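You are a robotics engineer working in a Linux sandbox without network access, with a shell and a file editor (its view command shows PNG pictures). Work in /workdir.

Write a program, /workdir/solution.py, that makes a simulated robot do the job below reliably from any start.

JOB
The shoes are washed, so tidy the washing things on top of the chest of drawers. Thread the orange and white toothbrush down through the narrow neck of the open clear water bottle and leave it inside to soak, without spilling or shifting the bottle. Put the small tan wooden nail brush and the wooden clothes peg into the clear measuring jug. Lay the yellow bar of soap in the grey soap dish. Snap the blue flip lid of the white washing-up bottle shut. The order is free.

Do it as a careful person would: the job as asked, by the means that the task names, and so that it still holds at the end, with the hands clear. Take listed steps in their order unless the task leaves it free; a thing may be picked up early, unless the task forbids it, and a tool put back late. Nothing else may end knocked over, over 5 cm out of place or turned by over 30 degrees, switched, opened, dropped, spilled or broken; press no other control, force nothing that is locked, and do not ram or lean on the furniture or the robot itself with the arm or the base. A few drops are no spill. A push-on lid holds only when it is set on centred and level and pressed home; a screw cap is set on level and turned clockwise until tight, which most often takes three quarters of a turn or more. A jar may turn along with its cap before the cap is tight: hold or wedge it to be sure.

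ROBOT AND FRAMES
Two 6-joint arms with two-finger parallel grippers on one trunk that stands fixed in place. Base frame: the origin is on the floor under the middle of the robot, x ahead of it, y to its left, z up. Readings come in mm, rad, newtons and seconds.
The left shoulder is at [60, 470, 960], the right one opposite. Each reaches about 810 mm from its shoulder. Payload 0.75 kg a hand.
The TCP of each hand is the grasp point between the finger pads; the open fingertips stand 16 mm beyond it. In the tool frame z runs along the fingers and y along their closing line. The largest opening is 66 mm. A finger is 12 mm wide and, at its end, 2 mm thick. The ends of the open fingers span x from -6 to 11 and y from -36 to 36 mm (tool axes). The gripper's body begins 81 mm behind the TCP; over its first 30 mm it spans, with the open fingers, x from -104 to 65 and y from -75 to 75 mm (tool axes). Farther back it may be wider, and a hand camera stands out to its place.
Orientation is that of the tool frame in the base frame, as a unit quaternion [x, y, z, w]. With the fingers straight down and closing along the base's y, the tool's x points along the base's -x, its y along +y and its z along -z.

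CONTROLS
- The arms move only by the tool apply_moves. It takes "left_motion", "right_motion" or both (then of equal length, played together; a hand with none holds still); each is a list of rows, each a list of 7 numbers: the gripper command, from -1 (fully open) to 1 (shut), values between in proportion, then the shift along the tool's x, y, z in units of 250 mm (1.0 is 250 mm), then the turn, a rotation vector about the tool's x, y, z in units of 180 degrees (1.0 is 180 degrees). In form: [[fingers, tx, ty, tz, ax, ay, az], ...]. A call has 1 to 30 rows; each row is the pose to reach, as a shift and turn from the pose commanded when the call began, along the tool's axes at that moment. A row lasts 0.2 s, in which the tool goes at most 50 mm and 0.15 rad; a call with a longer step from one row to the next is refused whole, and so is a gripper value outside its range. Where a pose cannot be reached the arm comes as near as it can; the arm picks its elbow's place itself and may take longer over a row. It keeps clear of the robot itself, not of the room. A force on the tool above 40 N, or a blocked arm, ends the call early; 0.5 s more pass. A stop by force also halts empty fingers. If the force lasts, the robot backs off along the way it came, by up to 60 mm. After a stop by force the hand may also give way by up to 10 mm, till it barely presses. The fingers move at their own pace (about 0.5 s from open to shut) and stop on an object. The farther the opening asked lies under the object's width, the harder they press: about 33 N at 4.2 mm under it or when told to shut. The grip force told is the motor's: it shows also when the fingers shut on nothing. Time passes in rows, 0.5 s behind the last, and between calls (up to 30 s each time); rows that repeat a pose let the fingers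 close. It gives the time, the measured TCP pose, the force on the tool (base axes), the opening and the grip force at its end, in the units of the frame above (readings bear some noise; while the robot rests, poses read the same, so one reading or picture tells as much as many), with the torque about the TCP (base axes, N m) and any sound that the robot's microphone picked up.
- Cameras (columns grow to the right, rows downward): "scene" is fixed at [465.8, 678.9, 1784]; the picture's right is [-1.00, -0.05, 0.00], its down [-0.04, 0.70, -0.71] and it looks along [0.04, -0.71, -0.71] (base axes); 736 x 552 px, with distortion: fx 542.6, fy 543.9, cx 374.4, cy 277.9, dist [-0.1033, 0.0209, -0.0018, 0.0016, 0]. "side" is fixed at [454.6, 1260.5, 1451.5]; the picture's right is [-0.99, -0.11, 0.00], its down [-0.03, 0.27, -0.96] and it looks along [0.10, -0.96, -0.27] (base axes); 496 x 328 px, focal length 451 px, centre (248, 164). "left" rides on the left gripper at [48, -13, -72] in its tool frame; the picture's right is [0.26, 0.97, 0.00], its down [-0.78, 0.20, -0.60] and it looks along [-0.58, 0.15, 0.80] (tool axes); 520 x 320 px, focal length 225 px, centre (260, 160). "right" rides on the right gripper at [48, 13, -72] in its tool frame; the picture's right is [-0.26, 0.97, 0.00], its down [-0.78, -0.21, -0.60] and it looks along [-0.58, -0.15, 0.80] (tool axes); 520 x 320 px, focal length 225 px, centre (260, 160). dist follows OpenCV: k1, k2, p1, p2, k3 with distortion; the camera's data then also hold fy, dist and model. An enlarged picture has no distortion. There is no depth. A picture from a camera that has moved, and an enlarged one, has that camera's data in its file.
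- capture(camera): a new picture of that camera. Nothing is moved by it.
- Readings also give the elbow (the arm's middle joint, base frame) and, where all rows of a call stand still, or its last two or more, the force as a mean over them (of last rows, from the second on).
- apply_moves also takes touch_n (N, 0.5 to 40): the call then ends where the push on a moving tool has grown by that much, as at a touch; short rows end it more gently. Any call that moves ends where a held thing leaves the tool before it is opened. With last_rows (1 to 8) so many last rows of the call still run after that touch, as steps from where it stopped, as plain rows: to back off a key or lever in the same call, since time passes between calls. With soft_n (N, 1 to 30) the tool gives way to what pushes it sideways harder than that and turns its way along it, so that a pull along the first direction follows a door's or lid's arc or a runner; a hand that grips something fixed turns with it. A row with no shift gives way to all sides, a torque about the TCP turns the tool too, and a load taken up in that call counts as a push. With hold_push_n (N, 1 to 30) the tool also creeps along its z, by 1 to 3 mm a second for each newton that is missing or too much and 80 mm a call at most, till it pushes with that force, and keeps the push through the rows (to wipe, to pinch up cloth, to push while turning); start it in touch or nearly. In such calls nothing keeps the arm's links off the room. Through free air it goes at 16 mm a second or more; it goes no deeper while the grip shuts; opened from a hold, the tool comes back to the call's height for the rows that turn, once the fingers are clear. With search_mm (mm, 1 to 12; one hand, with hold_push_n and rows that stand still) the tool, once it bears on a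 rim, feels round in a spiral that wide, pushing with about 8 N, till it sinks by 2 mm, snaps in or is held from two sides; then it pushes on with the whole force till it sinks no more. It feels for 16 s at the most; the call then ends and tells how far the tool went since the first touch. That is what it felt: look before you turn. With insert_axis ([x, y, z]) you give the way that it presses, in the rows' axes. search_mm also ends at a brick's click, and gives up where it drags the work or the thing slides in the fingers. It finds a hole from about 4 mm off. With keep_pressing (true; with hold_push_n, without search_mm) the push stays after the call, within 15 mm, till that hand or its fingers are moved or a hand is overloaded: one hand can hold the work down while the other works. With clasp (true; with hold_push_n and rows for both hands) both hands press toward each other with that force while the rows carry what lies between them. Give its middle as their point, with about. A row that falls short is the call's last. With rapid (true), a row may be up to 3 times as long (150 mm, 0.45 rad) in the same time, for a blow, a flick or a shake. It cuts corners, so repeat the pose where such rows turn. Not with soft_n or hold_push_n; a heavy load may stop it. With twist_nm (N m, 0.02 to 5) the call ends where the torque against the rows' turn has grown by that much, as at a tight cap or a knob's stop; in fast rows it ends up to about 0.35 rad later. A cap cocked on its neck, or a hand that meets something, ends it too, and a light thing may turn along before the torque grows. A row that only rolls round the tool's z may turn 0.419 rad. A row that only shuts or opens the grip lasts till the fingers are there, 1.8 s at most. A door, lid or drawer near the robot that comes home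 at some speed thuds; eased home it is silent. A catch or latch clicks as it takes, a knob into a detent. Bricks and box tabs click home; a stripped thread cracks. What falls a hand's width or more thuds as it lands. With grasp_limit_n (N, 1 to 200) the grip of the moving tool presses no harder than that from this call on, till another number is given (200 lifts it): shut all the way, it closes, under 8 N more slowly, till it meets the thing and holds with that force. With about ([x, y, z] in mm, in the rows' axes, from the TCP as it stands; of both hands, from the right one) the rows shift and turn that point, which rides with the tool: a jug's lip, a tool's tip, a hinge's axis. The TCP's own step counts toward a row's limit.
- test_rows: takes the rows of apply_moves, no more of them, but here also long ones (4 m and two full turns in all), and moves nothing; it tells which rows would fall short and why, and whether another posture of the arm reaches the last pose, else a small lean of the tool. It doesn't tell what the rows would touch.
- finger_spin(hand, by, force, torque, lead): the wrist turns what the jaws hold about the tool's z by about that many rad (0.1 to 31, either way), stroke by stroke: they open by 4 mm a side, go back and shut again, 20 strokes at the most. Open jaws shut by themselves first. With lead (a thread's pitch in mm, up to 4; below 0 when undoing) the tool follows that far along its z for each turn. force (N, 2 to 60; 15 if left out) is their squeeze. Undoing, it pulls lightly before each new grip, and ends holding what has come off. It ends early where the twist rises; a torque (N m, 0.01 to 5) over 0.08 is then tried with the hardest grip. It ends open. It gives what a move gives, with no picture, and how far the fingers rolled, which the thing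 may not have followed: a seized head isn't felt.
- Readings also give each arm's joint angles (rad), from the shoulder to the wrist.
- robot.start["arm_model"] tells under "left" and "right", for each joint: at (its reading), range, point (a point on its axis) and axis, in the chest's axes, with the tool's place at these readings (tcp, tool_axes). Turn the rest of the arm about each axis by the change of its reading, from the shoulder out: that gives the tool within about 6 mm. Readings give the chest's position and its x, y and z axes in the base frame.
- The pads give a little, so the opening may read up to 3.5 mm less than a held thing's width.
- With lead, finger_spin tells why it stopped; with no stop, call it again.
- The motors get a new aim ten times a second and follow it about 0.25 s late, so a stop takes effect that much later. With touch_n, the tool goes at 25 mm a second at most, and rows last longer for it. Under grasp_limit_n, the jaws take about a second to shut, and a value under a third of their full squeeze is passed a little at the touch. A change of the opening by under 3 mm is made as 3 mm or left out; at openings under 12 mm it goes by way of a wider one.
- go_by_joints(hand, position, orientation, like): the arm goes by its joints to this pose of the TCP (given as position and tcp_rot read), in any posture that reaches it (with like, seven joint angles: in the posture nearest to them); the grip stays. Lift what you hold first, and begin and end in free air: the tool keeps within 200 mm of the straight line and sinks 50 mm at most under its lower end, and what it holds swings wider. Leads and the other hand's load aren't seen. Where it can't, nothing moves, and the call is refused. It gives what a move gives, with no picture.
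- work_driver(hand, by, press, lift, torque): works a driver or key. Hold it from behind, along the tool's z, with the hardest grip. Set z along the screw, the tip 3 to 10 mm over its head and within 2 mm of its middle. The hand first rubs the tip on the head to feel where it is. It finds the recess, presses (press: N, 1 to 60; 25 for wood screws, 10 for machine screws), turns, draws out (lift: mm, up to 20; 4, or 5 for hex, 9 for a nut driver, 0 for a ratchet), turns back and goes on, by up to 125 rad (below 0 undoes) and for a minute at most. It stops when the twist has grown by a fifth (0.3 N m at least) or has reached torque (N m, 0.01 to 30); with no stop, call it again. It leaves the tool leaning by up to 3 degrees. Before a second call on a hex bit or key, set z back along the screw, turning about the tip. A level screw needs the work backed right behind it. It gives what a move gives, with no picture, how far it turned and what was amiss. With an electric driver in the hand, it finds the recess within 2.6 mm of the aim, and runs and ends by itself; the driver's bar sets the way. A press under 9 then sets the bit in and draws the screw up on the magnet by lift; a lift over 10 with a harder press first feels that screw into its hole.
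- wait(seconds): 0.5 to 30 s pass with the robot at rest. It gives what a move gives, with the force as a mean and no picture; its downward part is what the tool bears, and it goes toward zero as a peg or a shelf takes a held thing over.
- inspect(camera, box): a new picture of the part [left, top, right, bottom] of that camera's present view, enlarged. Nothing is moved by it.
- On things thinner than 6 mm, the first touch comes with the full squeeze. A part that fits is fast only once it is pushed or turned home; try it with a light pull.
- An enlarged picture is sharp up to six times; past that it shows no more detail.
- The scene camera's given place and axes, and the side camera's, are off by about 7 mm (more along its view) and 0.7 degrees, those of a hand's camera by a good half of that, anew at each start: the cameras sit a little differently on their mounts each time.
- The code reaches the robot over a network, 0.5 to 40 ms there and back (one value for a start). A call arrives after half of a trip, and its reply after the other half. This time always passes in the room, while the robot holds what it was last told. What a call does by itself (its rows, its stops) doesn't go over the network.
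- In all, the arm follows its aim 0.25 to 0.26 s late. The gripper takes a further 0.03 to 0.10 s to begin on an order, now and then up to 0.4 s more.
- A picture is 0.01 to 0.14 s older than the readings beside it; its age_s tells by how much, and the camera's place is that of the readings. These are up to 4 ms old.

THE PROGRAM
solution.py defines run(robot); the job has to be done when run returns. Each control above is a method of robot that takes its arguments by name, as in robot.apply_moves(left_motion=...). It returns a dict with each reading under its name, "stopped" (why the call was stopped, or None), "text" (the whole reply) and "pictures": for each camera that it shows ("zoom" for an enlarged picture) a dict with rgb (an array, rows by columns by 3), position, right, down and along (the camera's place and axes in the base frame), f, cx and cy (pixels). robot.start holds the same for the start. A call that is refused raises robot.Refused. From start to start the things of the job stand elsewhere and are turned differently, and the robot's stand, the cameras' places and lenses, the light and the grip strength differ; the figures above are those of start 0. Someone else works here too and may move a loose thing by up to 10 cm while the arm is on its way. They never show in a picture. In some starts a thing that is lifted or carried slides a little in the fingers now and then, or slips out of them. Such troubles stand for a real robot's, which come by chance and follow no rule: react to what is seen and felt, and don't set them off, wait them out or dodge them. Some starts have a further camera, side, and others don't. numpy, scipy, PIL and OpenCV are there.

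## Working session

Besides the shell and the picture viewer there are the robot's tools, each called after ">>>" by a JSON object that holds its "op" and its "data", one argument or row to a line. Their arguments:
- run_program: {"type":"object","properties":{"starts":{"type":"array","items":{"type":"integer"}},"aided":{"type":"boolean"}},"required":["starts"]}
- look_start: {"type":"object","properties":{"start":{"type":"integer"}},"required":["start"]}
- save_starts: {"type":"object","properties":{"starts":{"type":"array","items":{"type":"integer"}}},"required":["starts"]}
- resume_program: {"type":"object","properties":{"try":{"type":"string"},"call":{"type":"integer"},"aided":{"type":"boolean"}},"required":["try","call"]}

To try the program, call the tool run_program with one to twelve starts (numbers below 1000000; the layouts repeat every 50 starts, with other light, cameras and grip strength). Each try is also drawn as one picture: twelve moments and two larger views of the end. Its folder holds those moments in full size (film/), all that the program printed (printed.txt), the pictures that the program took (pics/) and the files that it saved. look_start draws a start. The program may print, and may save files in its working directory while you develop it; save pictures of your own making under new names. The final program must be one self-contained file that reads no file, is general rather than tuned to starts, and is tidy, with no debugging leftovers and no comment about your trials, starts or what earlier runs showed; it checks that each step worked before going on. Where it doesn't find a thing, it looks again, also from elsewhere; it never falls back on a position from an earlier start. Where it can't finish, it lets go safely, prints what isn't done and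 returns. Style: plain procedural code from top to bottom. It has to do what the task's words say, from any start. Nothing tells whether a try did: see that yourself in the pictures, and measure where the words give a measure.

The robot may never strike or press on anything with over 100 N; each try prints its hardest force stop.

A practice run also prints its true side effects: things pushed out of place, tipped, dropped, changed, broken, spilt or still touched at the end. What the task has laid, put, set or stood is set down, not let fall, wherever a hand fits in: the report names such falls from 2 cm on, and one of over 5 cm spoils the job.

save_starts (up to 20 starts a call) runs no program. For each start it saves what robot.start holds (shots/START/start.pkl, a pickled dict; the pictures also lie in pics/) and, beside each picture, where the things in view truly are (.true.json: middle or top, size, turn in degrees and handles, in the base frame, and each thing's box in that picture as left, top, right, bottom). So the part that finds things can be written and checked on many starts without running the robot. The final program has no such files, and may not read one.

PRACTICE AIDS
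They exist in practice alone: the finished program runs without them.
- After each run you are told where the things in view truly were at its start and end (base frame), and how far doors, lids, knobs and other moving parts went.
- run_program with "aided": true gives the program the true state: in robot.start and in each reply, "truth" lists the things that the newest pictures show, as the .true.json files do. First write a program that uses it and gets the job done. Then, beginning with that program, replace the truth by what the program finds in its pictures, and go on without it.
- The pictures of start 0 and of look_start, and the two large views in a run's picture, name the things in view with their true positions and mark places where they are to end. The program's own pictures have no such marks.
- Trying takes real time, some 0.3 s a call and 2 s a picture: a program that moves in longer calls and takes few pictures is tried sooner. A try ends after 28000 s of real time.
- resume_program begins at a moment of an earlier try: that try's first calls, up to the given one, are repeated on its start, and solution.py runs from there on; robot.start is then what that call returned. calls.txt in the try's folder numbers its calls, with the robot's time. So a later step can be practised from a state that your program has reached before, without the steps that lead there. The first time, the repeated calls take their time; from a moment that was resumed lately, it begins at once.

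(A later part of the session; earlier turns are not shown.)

```bash
cd /workdir && cp -r src /tmp/src_029 && sed -n 1,700p solution.py
```

```text
"""Tidy the washing things on the chest of drawers.

The arms and cameras are first calibrated against the wood grain of the chest's top. Then each
thing is found by its colour and outline, handled, and checked in new pictures.
Lengths are in mm, angles in rad, places in the base frame.
"""
import itertools

import cv2
import numpy as np
from scipy.optimize import least_squares
from scipy.spatial.transform import Rotation

HANDS = ("right", "left")
SIDE = {"right": -1, "left": 1}
TOP = 860.0
UP = np.array([0.0, 0.0, 1.0])

# What the program knows about the robot and the room; filled in by run().
state = {}


# ---------------------------------------------------------------- geometry

def unit(v):
    return v / np.linalg.norm(v, axis=-1, keepdims=True)


def turn(axis, angle):
    """Rotation matrices about the x (0), y (1) or z (2) axis."""
    i, j = (axis + 1) % 3, (axis + 2) % 3
    R = np.zeros(np.shape(angle) + (3, 3))
    R[..., axis, axis] = 1
    R[..., i, i] = R[..., j, j] = np.cos(angle)
    R[..., j, i] = np.sin(angle)
    R[..., i, j] = -R[..., j, i]
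    return R


def rotation(vector):
    return cv2.Rodrigues(np.array(vector, float))[0]


def rotation_vector(R):
    return Rotation.from_matrix(R).as_rotvec()


def frame(position=(0, 0, 0), R=np.eye(3)):
    """Homogeneous transforms from positions and rotations."""
    T = np.zeros(np.broadcast_shapes(np.shape(position)[:-1], np.shape(R)[:-2]) + (4, 4))
    T[..., :3, :3] = R
    T[..., :3, 3] = position
    T[..., 3, 3] = 1
    return T


def apply(T, points):
    return np.asarray(points, float) @ T[:3, :3].T + T[:3, 3]


def shifted(T, by):
    return frame(by) @ T


def leaning(heading, lean, roll):
    """Tool axes: fingers down, leant toward a heading, rolled about themselves (degrees)."""
    return turn(2, np.radians(heading)) @ turn(1, np.pi - np.radians(lean)) @ turn(2, np.radians(roll))


def grid(*axes):
    """Every combination of the given values, one per row."""
    return np.stack(np.meshgrid(*axes, indexing="ij"), -1).reshape(-1, len(axes)).astype(float)


def box_points(low, high, spacing):
    """Points on the surface of a box."""
    points = grid(*[np.linspace(a, b, int(np.ceil((b - a) / spacing)) + 1) for a, b in zip(low, high)])
    return points[(np.isclose(points, low) | np.isclose(points, high)).any(1)]


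def circle(radius, z, count=32):
    angle = np.arange(count) * 2 * np.pi / count
    return np.stack([radius * np.cos(angle), radius * np.sin(angle), np.full(count, float(z))], 1)


# ---------------------------------------------------------------- kinematics

UPPER_ARM, ELBOW_BEND, FOREARM, HAND_LENGTH = 305.85, 0.196, 300.0, 199.75
# The joint ranges, narrowed to keep clear of the stops, the straight elbow and the straight wrist.
JOINT_LOW = np.array([-2.0, -1.5, 0.42, -2.9, 0.22, -2.93])
JOINT_HIGH = np.array([2.0, 1.17, 2.9, 2.9, 2.13, 2.93])


def shoulder(hand):
    return np.array([60.0, 470.0 * SIDE[hand], 960.0])


def arm_base(hand, errors=None):
    """The calibrated frame of an arm's shoulder."""
    error = (errors or state["errors"])[hand]
    return frame(shoulder(hand) + error[6:9], rotation([*error[9:11], 0]))


def links(hand, q, errors=None):
    """The elbow, the frame of the forearm at the wrist, and the tool frame for joint angles."""
    base = arm_base(hand, errors)
    waist = base[:3, :3] @ turn(2, q[..., 0])
    elbow = base[:3, 3] + (waist @ turn(1, q[..., 1] + ELBOW_BEND))[..., 2] * UPPER_ARM
    forearm = waist @ turn(1, q[..., 1] + q[..., 2]) @ turn(2, q[..., 3])
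    wrist = elbow + forearm[..., 2] * FOREARM
    tool = forearm @ turn(1, q[..., 4]) @ turn(2, q[..., 5])
    return elbow, frame(wrist, forearm), frame(wrist + tool[..., 2] * HAND_LENGTH, tool)


def forward(hand, q):
    return links(hand, q)[2]


def inverse(hand, T):
    """Joint angles for tool frames; those out of reach get a straight elbow."""
    T = np.linalg.inv(arm_base(hand)) @ T
    wrist = T[..., :3, 3] - T[..., :3, 2] * HAND_LENGTH
    span = np.minimum(np.linalg.norm(wrist, axis=-1), UPPER_ARM + FOREARM - 1e-3)
    waist = np.arctan2(wrist[..., 1], wrist[..., 0])
    slope = np.arctan2(np.hypot(wrist[..., 0], wrist[..., 1]), wrist[..., 2])
    upper = slope - np.arccos((UPPER_ARM ** 2 + span ** 2 - FOREARM ** 2) / (2 * UPPER_ARM * span))
    lower = slope + np.arccos((FOREARM ** 2 + span ** 2 - UPPER_ARM ** 2) / (2 * FOREARM * span))
    M = np.swapaxes(turn(2, waist) @ turn(1, lower), -1, -2) @ T[..., :3, :3]
    return np.stack([waist, upper - ELBOW_BEND, lower - upper + ELBOW_BEND,
                     np.arctan2(M[..., 1, 2], M[..., 0, 2]), np.arccos(np.clip(M[..., 2, 2], -1, 1)),
                     np.arctan2(M[..., 2, 1], -M[..., 2, 0])], -1)


def slack(q):
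    """How far the joints are from leaving their ranges."""
    return np.minimum(q - JOINT_LOW, JOINT_HIGH - q).min(-1)


def read_pose(hand):
    reading = state["reading"]
    return frame(reading[hand + "_position"], Rotation.from_quat(reading[hand + "_tcp_rot"]).as_matrix())


def motor_angles(hand):
    """The joint angles as the motors read them, worked out from the more finely given pose."""
    return inverse(hand, arm_base(hand) @ shifted(read_pose(hand), -shoulder(hand)))


def joints(hand):
    """The true joint angles: the motors' readings plus their calibrated offsets."""
    return motor_angles(hand) + state["errors"][hand][:6]


def tool_pose(hand):
    return forward(hand, joints(hand))


def opening(hand):
    return state["reading"][hand + "_grip_width"]


def joint_lag(hand, q):
    """How far gravity pulls each joint from its command, and how far friction holds it back."""
    elbow, forearm, tool = links(hand, q)
    outward = np.array([np.cos(q[0]), np.sin(q[0]), 0.0])
    wrist_load = np.cross(tool[:3, 2], -1.07 * UP)
    load = (0.0304 * (elbow - shoulder(hand)) + 5.47 * forearm[:3, 2] + 1.07 * tool[:3, 2]) @ outward
    sag = [0, 2.25 * load - 5.75, 1, 10 * wrist_load @ forearm[:3, 2], 18 * wrist_load @ forearm[:3, 1], 0]
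    friction = [2, 0.75 * load + 10.75, 6.5, 2, 3, 3]
    return np.array(sag) / 1000, np.array(friction) / 1000


# ---------------------------------------------------------------- keeping clear

# Each thing's solids in its own frame: x of the middle, half length, half width, corner radius, height.
SOLIDS = {
    "unknown": [(0, 200, 470, 1, 240)],
    "water bottle": [(0, 32, 32, 32, 175), (0, 18, 18, 18, 213)],
    "washing-up bottle": [(0, 23, 40, 20, 170), (-18, 38, 20, 19, 232)],
    "jug": [(0, 61, 61, 61, 145), (17, 90, 15, 8, 145)],
    "dish": [(0, 63, 45, 27, 24), (0, 44, 29, 18, 38)],
    "soap": [(0, 44, 29, 18, 30)],
    "nail brush": [(0, 48, 18, 10, 34)],
    "peg": [(0, 36, 7, 2, 10)],
    "toothbrush": [(0, 95, 8, 6, 14)],
    "cap": [(0, 16, 16, 16, 13)],
}
JUG_TAPER = 0.075
HAND_BODY = np.vstack([box_points(low, high, 19) for low, high in [
    ((-24, -75, -98), (17, 75, -73)), ((-40, -24, -135), (30, 24, -88)), ((-30, -28, -190), (26, 28, -152)),
    ((-118, -25, -130), (-62, 25, -93)), ((36, -27, -91), (65, 27, -72))]])
FOREARM_BODY = np.vstack([box_points((-38, -32, -140), (28, 32, 18), 33), box_points((-16, -16, -300), (16, 16, -140), 33)])
STEPS_PER_RAD = np.array([30, 30, 25, 10, 12, 6])


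def finger_points(width):
    """Points on both fingers, in the tool frame."""
    z = np.array([16, 8, 0, -11, -22, -35, -48, -60])
    low, high = np.interp(z, (-60, -48, 16), (-22, -29, -2.5)), np.interp(z, (-60, -48, -33, 16), (19, 27, 19, 7.5))
    faces = np.interp(z, (-60, 16), (7, 0)), np.interp(z, (-35, 16), (27, 2))
    return np.vstack([np.stack([x, side * (width / 2 + face), z], 1) for side in (-1, 1)
                      for x in (low, (low + high) / 2, high) for face in faces])


def solid_distance(name, points):
    local = apply(np.linalg.inv(state["things"][name]), points)
    nearest = np.inf
    for middle, length, width, corner, height in SOLIDS[name]:
        x, y = np.abs(local[..., 0] - middle) - length + corner, np.abs(local[..., 1]) - width + corner
        across = np.hypot(np.maximum(x, 0), np.maximum(y, 0)) + np.minimum(np.maximum(x, y), 0) - corner
        across += (name == "jug") * JUG_TAPER * np.maximum(height - local[..., 2], 0)
        above = np.abs(local[..., 2] - height / 2) - height / 2
        outside = np.hypot(np.maximum(across, 0), np.maximum(above, 0))
        nearest = np.minimum(nearest, outside + np.minimum(np.maximum(across, above), 0))
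    return nearest


def arm_distance(hand, q, points):
    """Distance of points from an arm, taken as a few thick rods."""
    elbow, forearm, tool = links(hand, q)
    rods = [(shoulder(hand), elbow, 45), (elbow, forearm[:3, 3], 42)]
    rods += [(*apply(tool, ends), radius) for *ends, radius in [
        ((0, 0, -200), (0, 0, -15), 32), ((0, -55, -80), (0, 55, -80), 30), ((-88, 0, -116), (40, 0, -90), 32)]]
    nearest = np.inf
    for a, b, radius in rods:
        share = np.clip((points - a) @ (b - a) / ((b - a) @ (b - a)), 0, 1)
        nearest = np.minimum(nearest, np.linalg.norm(points - a - share[..., None] * (b - a), axis=-1) - radius)
    return nearest


def room_distance(points, skip=()):
    """Distance of points from the wall, the chest's top and the things on it."""
    nearest = state["wall"] - points[..., 0]
    if "top" not in skip:
        nearest = np.minimum(nearest, points[..., 2] - TOP)
    for name, pose in state["things"].items():
        if name not in skip:
            reach = max(abs(solid[0]) + max(solid[1:3]) for solid in SOLIDS[name]) + 70
            near = (np.abs(points[..., 0] - pose[0, 3]) < reach) & (np.abs(points[..., 1] - pose[1, 3]) < reach)
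            nearest[near] = np.minimum(nearest[near], solid_distance(name, points[near]))
    return nearest


def other(hand):
    return HANDS[hand == HANDS[0]]


def spread(T, points):
    """The points as carried by each of several frames."""
    return points @ np.swapaxes(T[:, :3, :3], 1, 2) + T[:, None, :3, 3]


def arm_points(hand, postures, fingers=None):
    """For each posture, points on the forearm, the hand, the fingers and their load."""
    _, forearm, tool = links(hand, postures)
    if fingers is None:
        load = state["load"][hand]
        fingers = np.vstack([finger_points(opening(hand) if len(load) else state["grip"][hand]), load])
    return np.hstack([spread(tool, np.vstack([HAND_BODY, fingers])), spread(forearm, FOREARM_BODY)])


def clearance(hand, postures, skip=(), fingers=None):
    """For each posture, the least distance of the arm and its load from the room and its own shoulder."""
    points = arm_points(hand, postures, fingers)
    own_base = np.linalg.norm(points[:, ::3] - shoulder(hand), axis=-1).min(1) - 100
    return np.minimum(room_distance(points, skip).min(1), own_base)


def arm_gap(hand, postures, other_posture):
    """For each posture, the least distance of the arm and its load from the other arm."""
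    return arm_distance(other(hand), other_posture, arm_points(hand, postures)[:, ::3]).min(1)


def inside_top(points):
    """How far points are within the edges of the chest's top."""
    return np.minimum(points[..., :2] - state["top"][0], state["top"][1] - points[..., :2]).min(-1)


def path_cost(hand, path):
    """The cost of a joint path: for its length, for close passes, and for a load that is high or overhangs the floor."""
    legs = np.vstack([np.linspace(a, b, 2 + int(np.abs((b - a) * STEPS_PER_RAD).max()))
                      for a, b in zip(path, path[1:])])
    room, gap = clearance(hand, legs), arm_gap(hand, legs, joints(other(hand)))
    steps = np.arange(len(legs))
    closer_than_ends = room < np.minimum(room[0] + 2 * steps, room[-1] + 2 * steps[::-1]) - 4
    margin = room[closer_than_ends].min(initial=40)
    if margin < 18 or room[-1] < 0 or gap.min() < min(30, gap[0] - 4):
        return np.inf
    risk = 0
    if len(state["load"][hand]):
        middles = spread(forward(hand, legs), state["load"][hand]).mean(1)
        inside = inside_top(middles)
        risk = max(min(inside[0], inside[-1], 110) - inside.min(), 0) + (((middles[:, 2] - TOP) / 100) ** 2).sum()
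    return len(legs) + 2 * (40 - margin) + risk


def raised_ways(hand, start, goal):
    """Sets of stops that lead over the things between two postures."""
    ways = []
    for lift, shares in itertools.product((0.15, 0.3, 0.5, 0.8), ([0.5], [0.2, 0.8], [0, 1], [0], [1])):
        stops = start + np.array(shares)[:, None] * (goal - start)
        ways += [stops + [0, -lift, bend, 0, 0, 0] for bend in (0, lift, -0.2)]
        ways.append(inverse(hand, shifted(forward(hand, stops), 400 * lift * UP)))
    return ways


def low_ways(hand, start, goal):
    """Sets of stops that keep a load at its height at first, and then take it to little more than that of its goal."""
    ways = []
    for first, more, back, extra in grid((0, 0.25, 0.45, 0.65), (0, 0.12, 0.3), (0, 50, 110), (0, 20, 70)):
        stops = forward(hand, start + np.array([0, first, first + more, 1])[:, None] * (goal - start))
        lowest = spread(stops, state["load"][hand])[..., 2].min(1)
        lifts = np.outer([lowest[0] - lowest[1], lowest[3] + extra - lowest[2]], UP)
        ways.append(inverse(hand, shifted(stops[1:3], lifts - [back, 0, 0])))
    return ways


def plan_path(hand, goal):
    """The best clear joint path to the goal, directly or by way of some stops; None if there is none."""
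    start = joints(hand)
    ways = raised_ways(hand, start, goal) + (low_ways(hand, start, goal) if len(state["load"][hand]) else [])
    best, least = None, np.inf
    for path in [[start, goal]] + [[start, *np.clip(stops, JOINT_LOW, JOINT_HIGH), goal] for stops in ways]:
        if np.abs(np.diff(path, axis=0) * STEPS_PER_RAD).max(1).sum() + 2 < least:
            cost = path_cost(hand, path)
            if cost < least:
                best, least = np.array(path[1:]), cost
    return best


# ---------------------------------------------------------------- moving

def play(hand, commands):
    """Command the arm through motor angles, a row for each as far as a row goes; False if it was stopped."""
    fingers = float(np.clip(1 - state["grip"][hand] / 33, -1, 1))
    queue = []
    for before, after in zip([state["command"][hand], *commands], commands):
        step = np.linalg.inv(forward(hand, before)) @ forward(hand, after)
        count = 1 + int(max(np.linalg.norm(step[:3, 3]) / 47, np.linalg.norm(rotation_vector(step[:3, :3])) / 0.142))
        queue += list(np.linspace(before, after, count + 1)[1:])
    while queue:
        start = np.linalg.inv(forward(hand, state["command"][hand]))
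        rows = []
        while queue and len(rows) < 30 and (not rows or np.linalg.norm(rows[-1][4:]) < 0.9):
            state["command"][hand] = queue.pop(0)
            step = start @ forward(hand, state["command"][hand])
            rows.append([fingers] + (step[:3, 3] / 250).tolist() + (rotation_vector(step[:3, :3]) / np.pi).tolist())
        state["reading"] = state["robot"].apply_moves(**{hand + "_motion": rows})
< truncated lines 349-383 >
...d] = q


def spaced(hand, path, speed):
    """Cut a joint path into rows of at most speed mm, easing in and out."""
    fine = np.concatenate([np.linspace(a, b, 24, endpoint=False) for a, b in zip(path, path[1:])] + [path[-1:]])
    T = forward(hand, fine)
    shift = np.linalg.norm(np.diff(T[:, :3, 3], axis=0), axis=1)
    swing = np.linalg.norm(np.diff(T[:, :3, :3], axis=0), axis=(1, 2)) / np.sqrt(2)
    swing = np.maximum(swing, np.abs(np.diff(fine, axis=0)).max(1))
    effort = np.r_[0, np.cumsum(np.maximum(shift, 320 * swing) / speed + 1e-9)]
    for count in itertools.count(1):
        index = np.arange(count)
        steps = np.minimum(1, np.minimum(0.4 * (index + 1), 0.3 * (count - index)))
        if steps.sum() >= effort[-1]:
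            marks = np.cumsum(steps) * effort[-1] / steps.sum()
            return np.stack([np.interp(marks, effort, column) for column in fine.T], 1)


def follow(hand, path, speed=42):
    """Run through true joint angles, leading each joint by what gravity and friction will take."""
    start = previous = joints(hand)
    sag, friction = joint_lag(hand, start)
    drag = np.clip(motor_angles(hand) - state["command"][hand] - sag, -friction - 0.012, friction + 0.012)
    commands = []
    for q in spaced(hand, np.vstack([start, path]), speed):
        sag, friction = joint_lag(hand, q)
        way = np.sign(q - previous)
        wanted = -way * friction + np.where(way > 0, *state["drag"][hand])
        drag += (wanted - drag) * np.minimum(1, np.abs(q - previous) / [0.008, 0.002, 0.006, 0.02, 0.02, 0.02])
        commands.append(q - state["errors"][hand][:6] - sag - drag)
        previous = q
    return send(hand, commands)


def learn_drag(hand, start, goal):
    """After a move through free air, note by how much the shoulder and elbow missed their goal."""
    miss = np.clip(joints(hand) - goal, -0.01, 0.01)
    for joint in (1, 2):
        if abs(goal[joint] - start[joint]) > 0.05:
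            state["drag"][hand][int(goal[joint] < start[joint]), joint] += 0.25 * miss[joint]


def line(hand, start, goal):
    """Joint angles along the straight line between two tool frames."""
    swing = rotation_vector(start[:3, :3].T @ goal[:3, :3])
    count = 1 + int(max(np.linalg.norm(goal[:3, 3] - start[:3, 3]) / 8, np.linalg.norm(swing) / 0.05))
    share = np.linspace(0, 1, count + 1)[1:, None]
    turns = start[:3, :3] @ Rotation.from_rotvec(share * swing).as_matrix()
    return inverse(hand, frame(start[:3, 3] + share * (goal[:3, 3] - start[:3, 3]), turns))


def glide(hand, goal, speed=12):
    """Move the tool in a straight line, as far as the joints allow; False if that isn't all the way."""
    path = np.vstack([joints(hand), line(hand, tool_pose(hand), goal)])
    barred = (np.abs(np.diff(path, axis=0)).max(1) > 1) | (slack(path[1:]) < min(slack(path[0]), 0) - 0.1)
    if barred[0]:
        return False
    return follow(hand, np.minimum(path[1:], JOINT_HIGH + 0.04)[np.cumsum(barred) == 0], speed) and not barred.any()


def inch(hand, point, sideways, down):
    """Lower the tool a little, steering a point of its load sideways by the joints with little friction."""
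    q, ease = joints(hand), np.array([1, 0, 0.4, 1, 1, 1])
    places = spread(forward(hand, q + 1e-4 * np.eye(7, 6)), point[None])[:, 0]
    J = (places[:6] - places[6]).T * 1e4 * ease
    steer = ease * (J.T @ np.linalg.solve(J @ J.T + 400 * np.eye(3), [*sideways, 0]))
    return send(hand, [state["command"][hand] + steer + inverse(hand, shifted(forward(hand, q), -down * UP)) - q])


def settle(hand, goal, tolerance=1.2, tries=4):
    """Correct the tool's place until it is within the tolerance."""
    for _ in range(tries):
        if np.linalg.norm(tool_pose(hand)[:3, 3] - goal[:3, 3]) < tolerance:
            break
        glide(hand, goal, 8)


def set_grip(hand, width):
    state["grip"][hand] = width
    send(hand, [state["command"][hand]] * 2)


def travel(hand, goal, speed=42):
    """Take the tool to a pose through free air; False if there was no way or the arm was stopped."""
    start, posture = joints(hand), inverse(hand, goal)
    if np.abs(posture - start).max() < 0.02:
        return True
    path = plan_path(hand, posture) if slack(posture) > -0.05 else None
    if path is None or not follow(hand, path, speed):
        return False
    learn_drag(hand, start, posture)
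    return True


def approach(hand, goal, speed=42):
    """Travel, first taking the other arm out of the way if need be."""
    if travel(hand, goal, speed):
        return True
    park(other(hand))
    return travel(hand, goal, speed)


def rise(hand, height, speed=20):
    glide(hand, shifted(tool_pose(hand), height * UP), speed)


def sight_lines(eye, targets):
    """Points along the lines from the targets toward an eye."""
    return np.asarray(targets)[:, None] + np.linspace(0, 0.9, 40)[:, None] * (eye - np.asarray(targets))[:, None]


def park(hand):
    """Put the arm where it hides the least of the chest from the scene camera."""
    lines = sight_lines(state["mounts"]["scene"][:3, 3], grid(np.linspace(310, 780, 5), np.linspace(-500, 400, 7), [TOP]))
    poses = [frame(shoulder(hand) + turn(2, np.radians(SIDE[hand] * heading)) @ [reach, 0, 60],
                   leaning(SIDE[hand] * heading, 0, 0)) for heading in (15, 40, 70) for reach in (230, 400)]
    travel(hand, max(poses, key=lambda pose: min(arm_distance(hand, inverse(hand, pose), lines).min(), 15)))


# ---------------------------------------------------------------- cameras

def mount(camera, picture):
    """The given pose of a camera: in its hand, or in the room."""
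    axes = np.array([picture["right"], picture["down"], picture["along"]]).T
    pose = frame(picture["position"], Rotation.from_matrix(axes).as_matrix())
    return np.linalg.inv(read_pose(camera)) @ pose if camera in HANDS else pose


def make_view(camera, picture):
    """A picture together with its lens and its camera's calibrated pose."""
    f = picture["f"]
    view = {"camera": camera, "rgb": np.ascontiguousarray(picture["rgb"]),
            "K": np.array([[f, 0, picture["cx"] - 0.5], [0, f, picture["cy"] - 0.5], [0, 0, 1]])}
    if camera in HANDS:
        view["q"] = motor_angles(camera)
    return placed(view)


def camera_pose(view, errors=None):
    """Where the camera truly stood when it took a view."""
    camera = view["camera"]
    error = (errors or state["errors"])[camera]
    pose = state["mounts"][camera] @ frame(error[-6:-3], rotation(error[-3:]))
    return links(camera, view["q"] + error[:6], errors)[2] @ pose if camera in HANDS else pose


def placed(view):
    view["pose"] = camera_pose(view)
    return view


def project(view, points):
    local = (np.asarray(points, float) - view["pose"][:3, 3]) @ view["pose"][:3, :3]
    return (local / np.maximum(local[..., 2:], 1e-3))[..., :2] * view["K"][0, 0] + view["K"][:2, 2]


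def rays(view, pixels):
    flat = (np.asarray(pixels, float) - view["K"][:2, 2]) / view["K"][0, 0]
    return unit(np.concatenate([flat, np.ones_like(flat[..., :1])], -1) @ view["pose"][:3, :3].T)


def snap(hand):
    """A whole picture from a hand's camera."""
    return make_view(hand, state["robot"].capture(camera=hand)["pictures"][hand])


def lens(camera):
    """A camera's whole view as it stands now, without a new picture."""
    return make_view(camera, state["robot"].start["pictures"][camera])


def pixel_box(camera, points):
    """The corners of the part of a camera's raw picture that holds the points."""
    view = lens(camera)
    size = np.array(view["rgb"].shape[1::-1])
    flat = (np.clip(project(view, points), -0.2 * size, 1.2 * size) - view["K"][:2, 2]) / view["K"][0, 0]
    k1, k2 = state["robot"].start["pictures"][camera].get("dist", (0, 0))[:2]
    r2 = (flat ** 2).sum(1, keepdims=True)
    pixels = np.clip(flat * (1 + k1 * r2 + k2 * r2 ** 2) * view["K"][0, 0] + view["K"][:2, 2], 0, size)
    half = np.maximum(np.ptp(pixels, axis=0), size / 6) / 2
    middle = np.clip((pixels.min(0) + pixels.max(0)) / 2, half, size - half)
    return middle - half, middle + half


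def enlarge(camera, low, high):
    box = [int(round(value)) for value in (*low, *high)]
    return make_view(camera, state["robot"].inspect(camera=camera, box=box)["pictures"]["zoom"])


def zoom(camera, centre, radius):
    """An enlarged picture of the surroundings of a point."""
    return enlarge(camera, *pixel_box(camera, centre + circle(radius, 0, 8) @ lens(camera)["pose"][:3, :3].T))


def scene_tiles():
    """Enlarged, overlapping pictures that cover the whole top of the chest, with the arms out of the way."""
    for hand in HANDS:
        park(hand)
    low, high = pixel_box("scene", np.vstack([grid([300, 790], [-510, 410], [TOP]), grid([480, 720], [-420, 150], [TOP + 230])]))
    counts = np.ceil((high - low) / [250, 188]).astype(int)
    size = (high - low + 24 * (counts - 1)) / counts
    corners = low + grid(range(counts[0]), range(counts[1])) * (size - 24)
    return [enlarge("scene", corner, corner + size) for corner in corners]


def in_picture(view, pixels, margin=0):
    return ((pixels >= margin) & (pixels <= np.array(view["rgb"].shape[1::-1]) - 1 - margin)).all(-1)


def log_colours(rgb):
    logs = np.log(rgb.astype(np.float32) + 2)
    return np.stack([logs[..., :2].mean(-1), logs[..., 0] - logs[..., 1], logs[..., 1] - logs[..., 2]], -1)


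def learn_wood(views):
    """Take the commonest colour on the middle of the chest as that of its wood, for one camera."""
    samples = []
    for view in views:
        pixels = project(view, grid(range(380, 700, 12), range(-300, 220, 12), [TOP]))
        fingerless = (pixels[:, 1] < 85) | (np.abs(pixels[:, 0] - 260) < 60) | (view["camera"] not in HANDS)
        x, y = pixels[in_picture(view, pixels) & fingerless].astype(int).T
        samples.append(log_colours(cv2.blur(view["rgb"], (5, 5))[y, x]))
    samples = np.vstack(samples)
    alike = (np.abs(samples[::5, None] - samples) < [0.4, 0.04, 0.04]).all(2)
    state["wood"][views[0]["camera"]] = np.median(samples[alike[alike.sum(1).argmax()]], axis=0)


def tones(view):
    """Log brightness, redness and yellowness of each pixel, measured against the chest's wood."""
    if "tones" not in view:
        view["tones"] = log_colours(cv2.GaussianBlur(np.float32(view["rgb"]), (0, 0), 0.8)) - state["wood"][view["camera"]]
        wooden = (np.abs(view["tones"]) < [0.6, 0.05, 0.05]).all(2)
        if wooden.mean() > 0.03:
            view["tones"][..., 0] -= np.percentile(view["tones"][wooden, 0], 60)
    return view["tones"]


def bare_wood(view):
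    light, red, yellow = cv2.split(cv2.GaussianBlur(tones(view), (0, 0), 0.9))
    mask = (np.abs(red) < 0.075) & (np.abs(yellow) < 0.11) & (light < 0.4) & (light > -0.6)
    return cv2.morphologyEx(mask.astype(np.uint8), cv2.MORPH_CLOSE, np.ones((3, 3)))


# ---------------------------------------------------------------- calibration on the wood grain

TOP_SIZE = np.array([410, 698])
MAP_SHAPE, CELL = (400, 680), 20
PLAY = 0.2
GRAIN_BANDS = {"coarse": (2.5, 9), "fine": (1.3, 5)}
# Expected errors: for an arm, six joint offsets and its base's shift and tilt; then each camera's shift and turn.
ERROR_SIZES = {"scene": np.r_[6, 6, 9, np.radians([0.6] * 3)],
               "right": np.r_[np.radians([0.6, 0.5, 0.5, 2.2, 2, 2.2]), 7, 2.5, 2, np.radians([0.25] * 2),
                              2, 2, 6, np.radians([0.35] * 3)]}
ERROR_SIZES["left"] = ERROR_SIZES["right"]
# Place, heading, lean and roll of the right tool for the calibration pictures; the left is mirrored.
CALIBRATION_POSES = [
    ((300, -370, 1150), 90, 60, 50), ((410, -350, 1200), -50, 20, -130), ((250, -380, 1090), -10, 60, 180),
    ((270, -20, 1010), 30, 55, 170), ((310, -40, 1010), -10, 30, -10), ((440, -390, 1210), 80, 60, -130),
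]


def from_above(view, image, pose, corner, shape, scale=1):
    """A view's image laid onto a part of the chest's top; rows run along x and columns along y."""
    plane = np.c_[[0, scale, 0], [scale, 0, 0], np.r_[corner, TOP] - pose[:3, 3]]
    H = view["K"] @ pose[:3, :3].T @ plane
    rows, columns = -(-np.array(shape) // scale)
    flat = cv2.warpPerspective(image, H, (int(columns), int(rows)), flags=cv2.INTER_LINEAR | cv2.WARP_INVERSE_MAP)
    flat[H[2, 0] * np.arange(columns) + H[2, 1] * np.arange(rows)[:, None] + H[2, 2] < 10] = 0
    return flat


def grain(view):
    """The log brightness of the bare wood in a view, stacked with its mask."""
    height, width = view["rgb"].shape[:2]
    steep = rays(view, np.dstack(np.meshgrid(range(width), range(height))))[..., 2] < -0.35
    mask = cv2.erode(bare_wood(view), np.ones((5, 5))) * steep
    return np.dstack([np.log(view["rgb"] @ [0.4, 0.4, 0.2] + 2) * mask, mask]).astype(np.float32)


def band_pass(stack, small, large):
    near, far = cv2.GaussianBlur(stack, (0, 0), small), cv2.GaussianBlur(stack, (0, 0), large)
    mask = near[..., 1] > 0.85
    detail = near[..., 0] / np.maximum(near[..., 1], 1e-3) - far[..., 0] / np.maximum(far[..., 1], 1e-3)
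    return np.clip(detail, -0.08, 0.08) * mask, mask


def find_top(tiles):
    """The corners of the chest's top: wood up to the wall, between two edges that lie its width apart."""
    corner, flats = np.array([260, -600]), []
    for tile in tiles:
        contrast = cv2.morphologyEx(cv2.blur(tones(tile), (3, 3)), cv2.MORPH_GRADIENT, np.ones((5, 5))).sum(2)
        flats.append(from_above(tile, np.dstack([bare_wood(tile), contrast > 0.25]), tile["pose"], corner, (580, 1100)))
    flat = np.max(flats, axis=0)
    back = np.nonzero(flat[..., 0].mean(1) > 0.1)[0][-1]
    wood, edge = cv2.GaussianBlur(flat[max(back - 380, 0):back].mean(0), (1, 31), 0, sigmaY=6).T
    width = TOP_SIZE[1]
    right, left = (edge * np.roll(wood, -15))[:-width], (edge * np.roll(wood, 15))[width:]
    unhidden = right if tiles[0]["pose"][1, 3] > 0 else left
    score = 4 * np.convolve(wood, np.ones(width + 1) / width, "valid") + right + left + unhidden
    far = corner + [back, score.argmax() + width]
    return np.array([far - TOP_SIZE, far], float)


def map_grain(tiles):
    """The grain of the whole top as the uncalibrated scene camera sees it."""
    corner = state["grain"]["corner"] = find_top(tiles)[0] + 7
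    flats = [from_above(tile, cv2.GaussianBlur(grain(tile), (0, 0), 0.6), state["mounts"]["scene"], corner, MAP_SHAPE)
             for tile in tiles]
    for name, band in GRAIN_BANDS.items():
        total, count = np.sum([band_pass(flat, *band) for flat in flats], axis=0)
        state["grain"][name] = (total / np.maximum(count, 1)).astype(np.float32), count > 0


def grain_score(view, stack, spectrum, pose):
    """How well a view fits the mapped grain when slid along the top, and the pose so slid."""
    detail, _ = band_pass(from_above(view, stack, pose, state["grain"]["corner"], MAP_SHAPE, 3), 0.8, 3)
    match = np.fft.irfft2(spectrum * np.conj(np.fft.rfft2(detail, (150, 240))))
```

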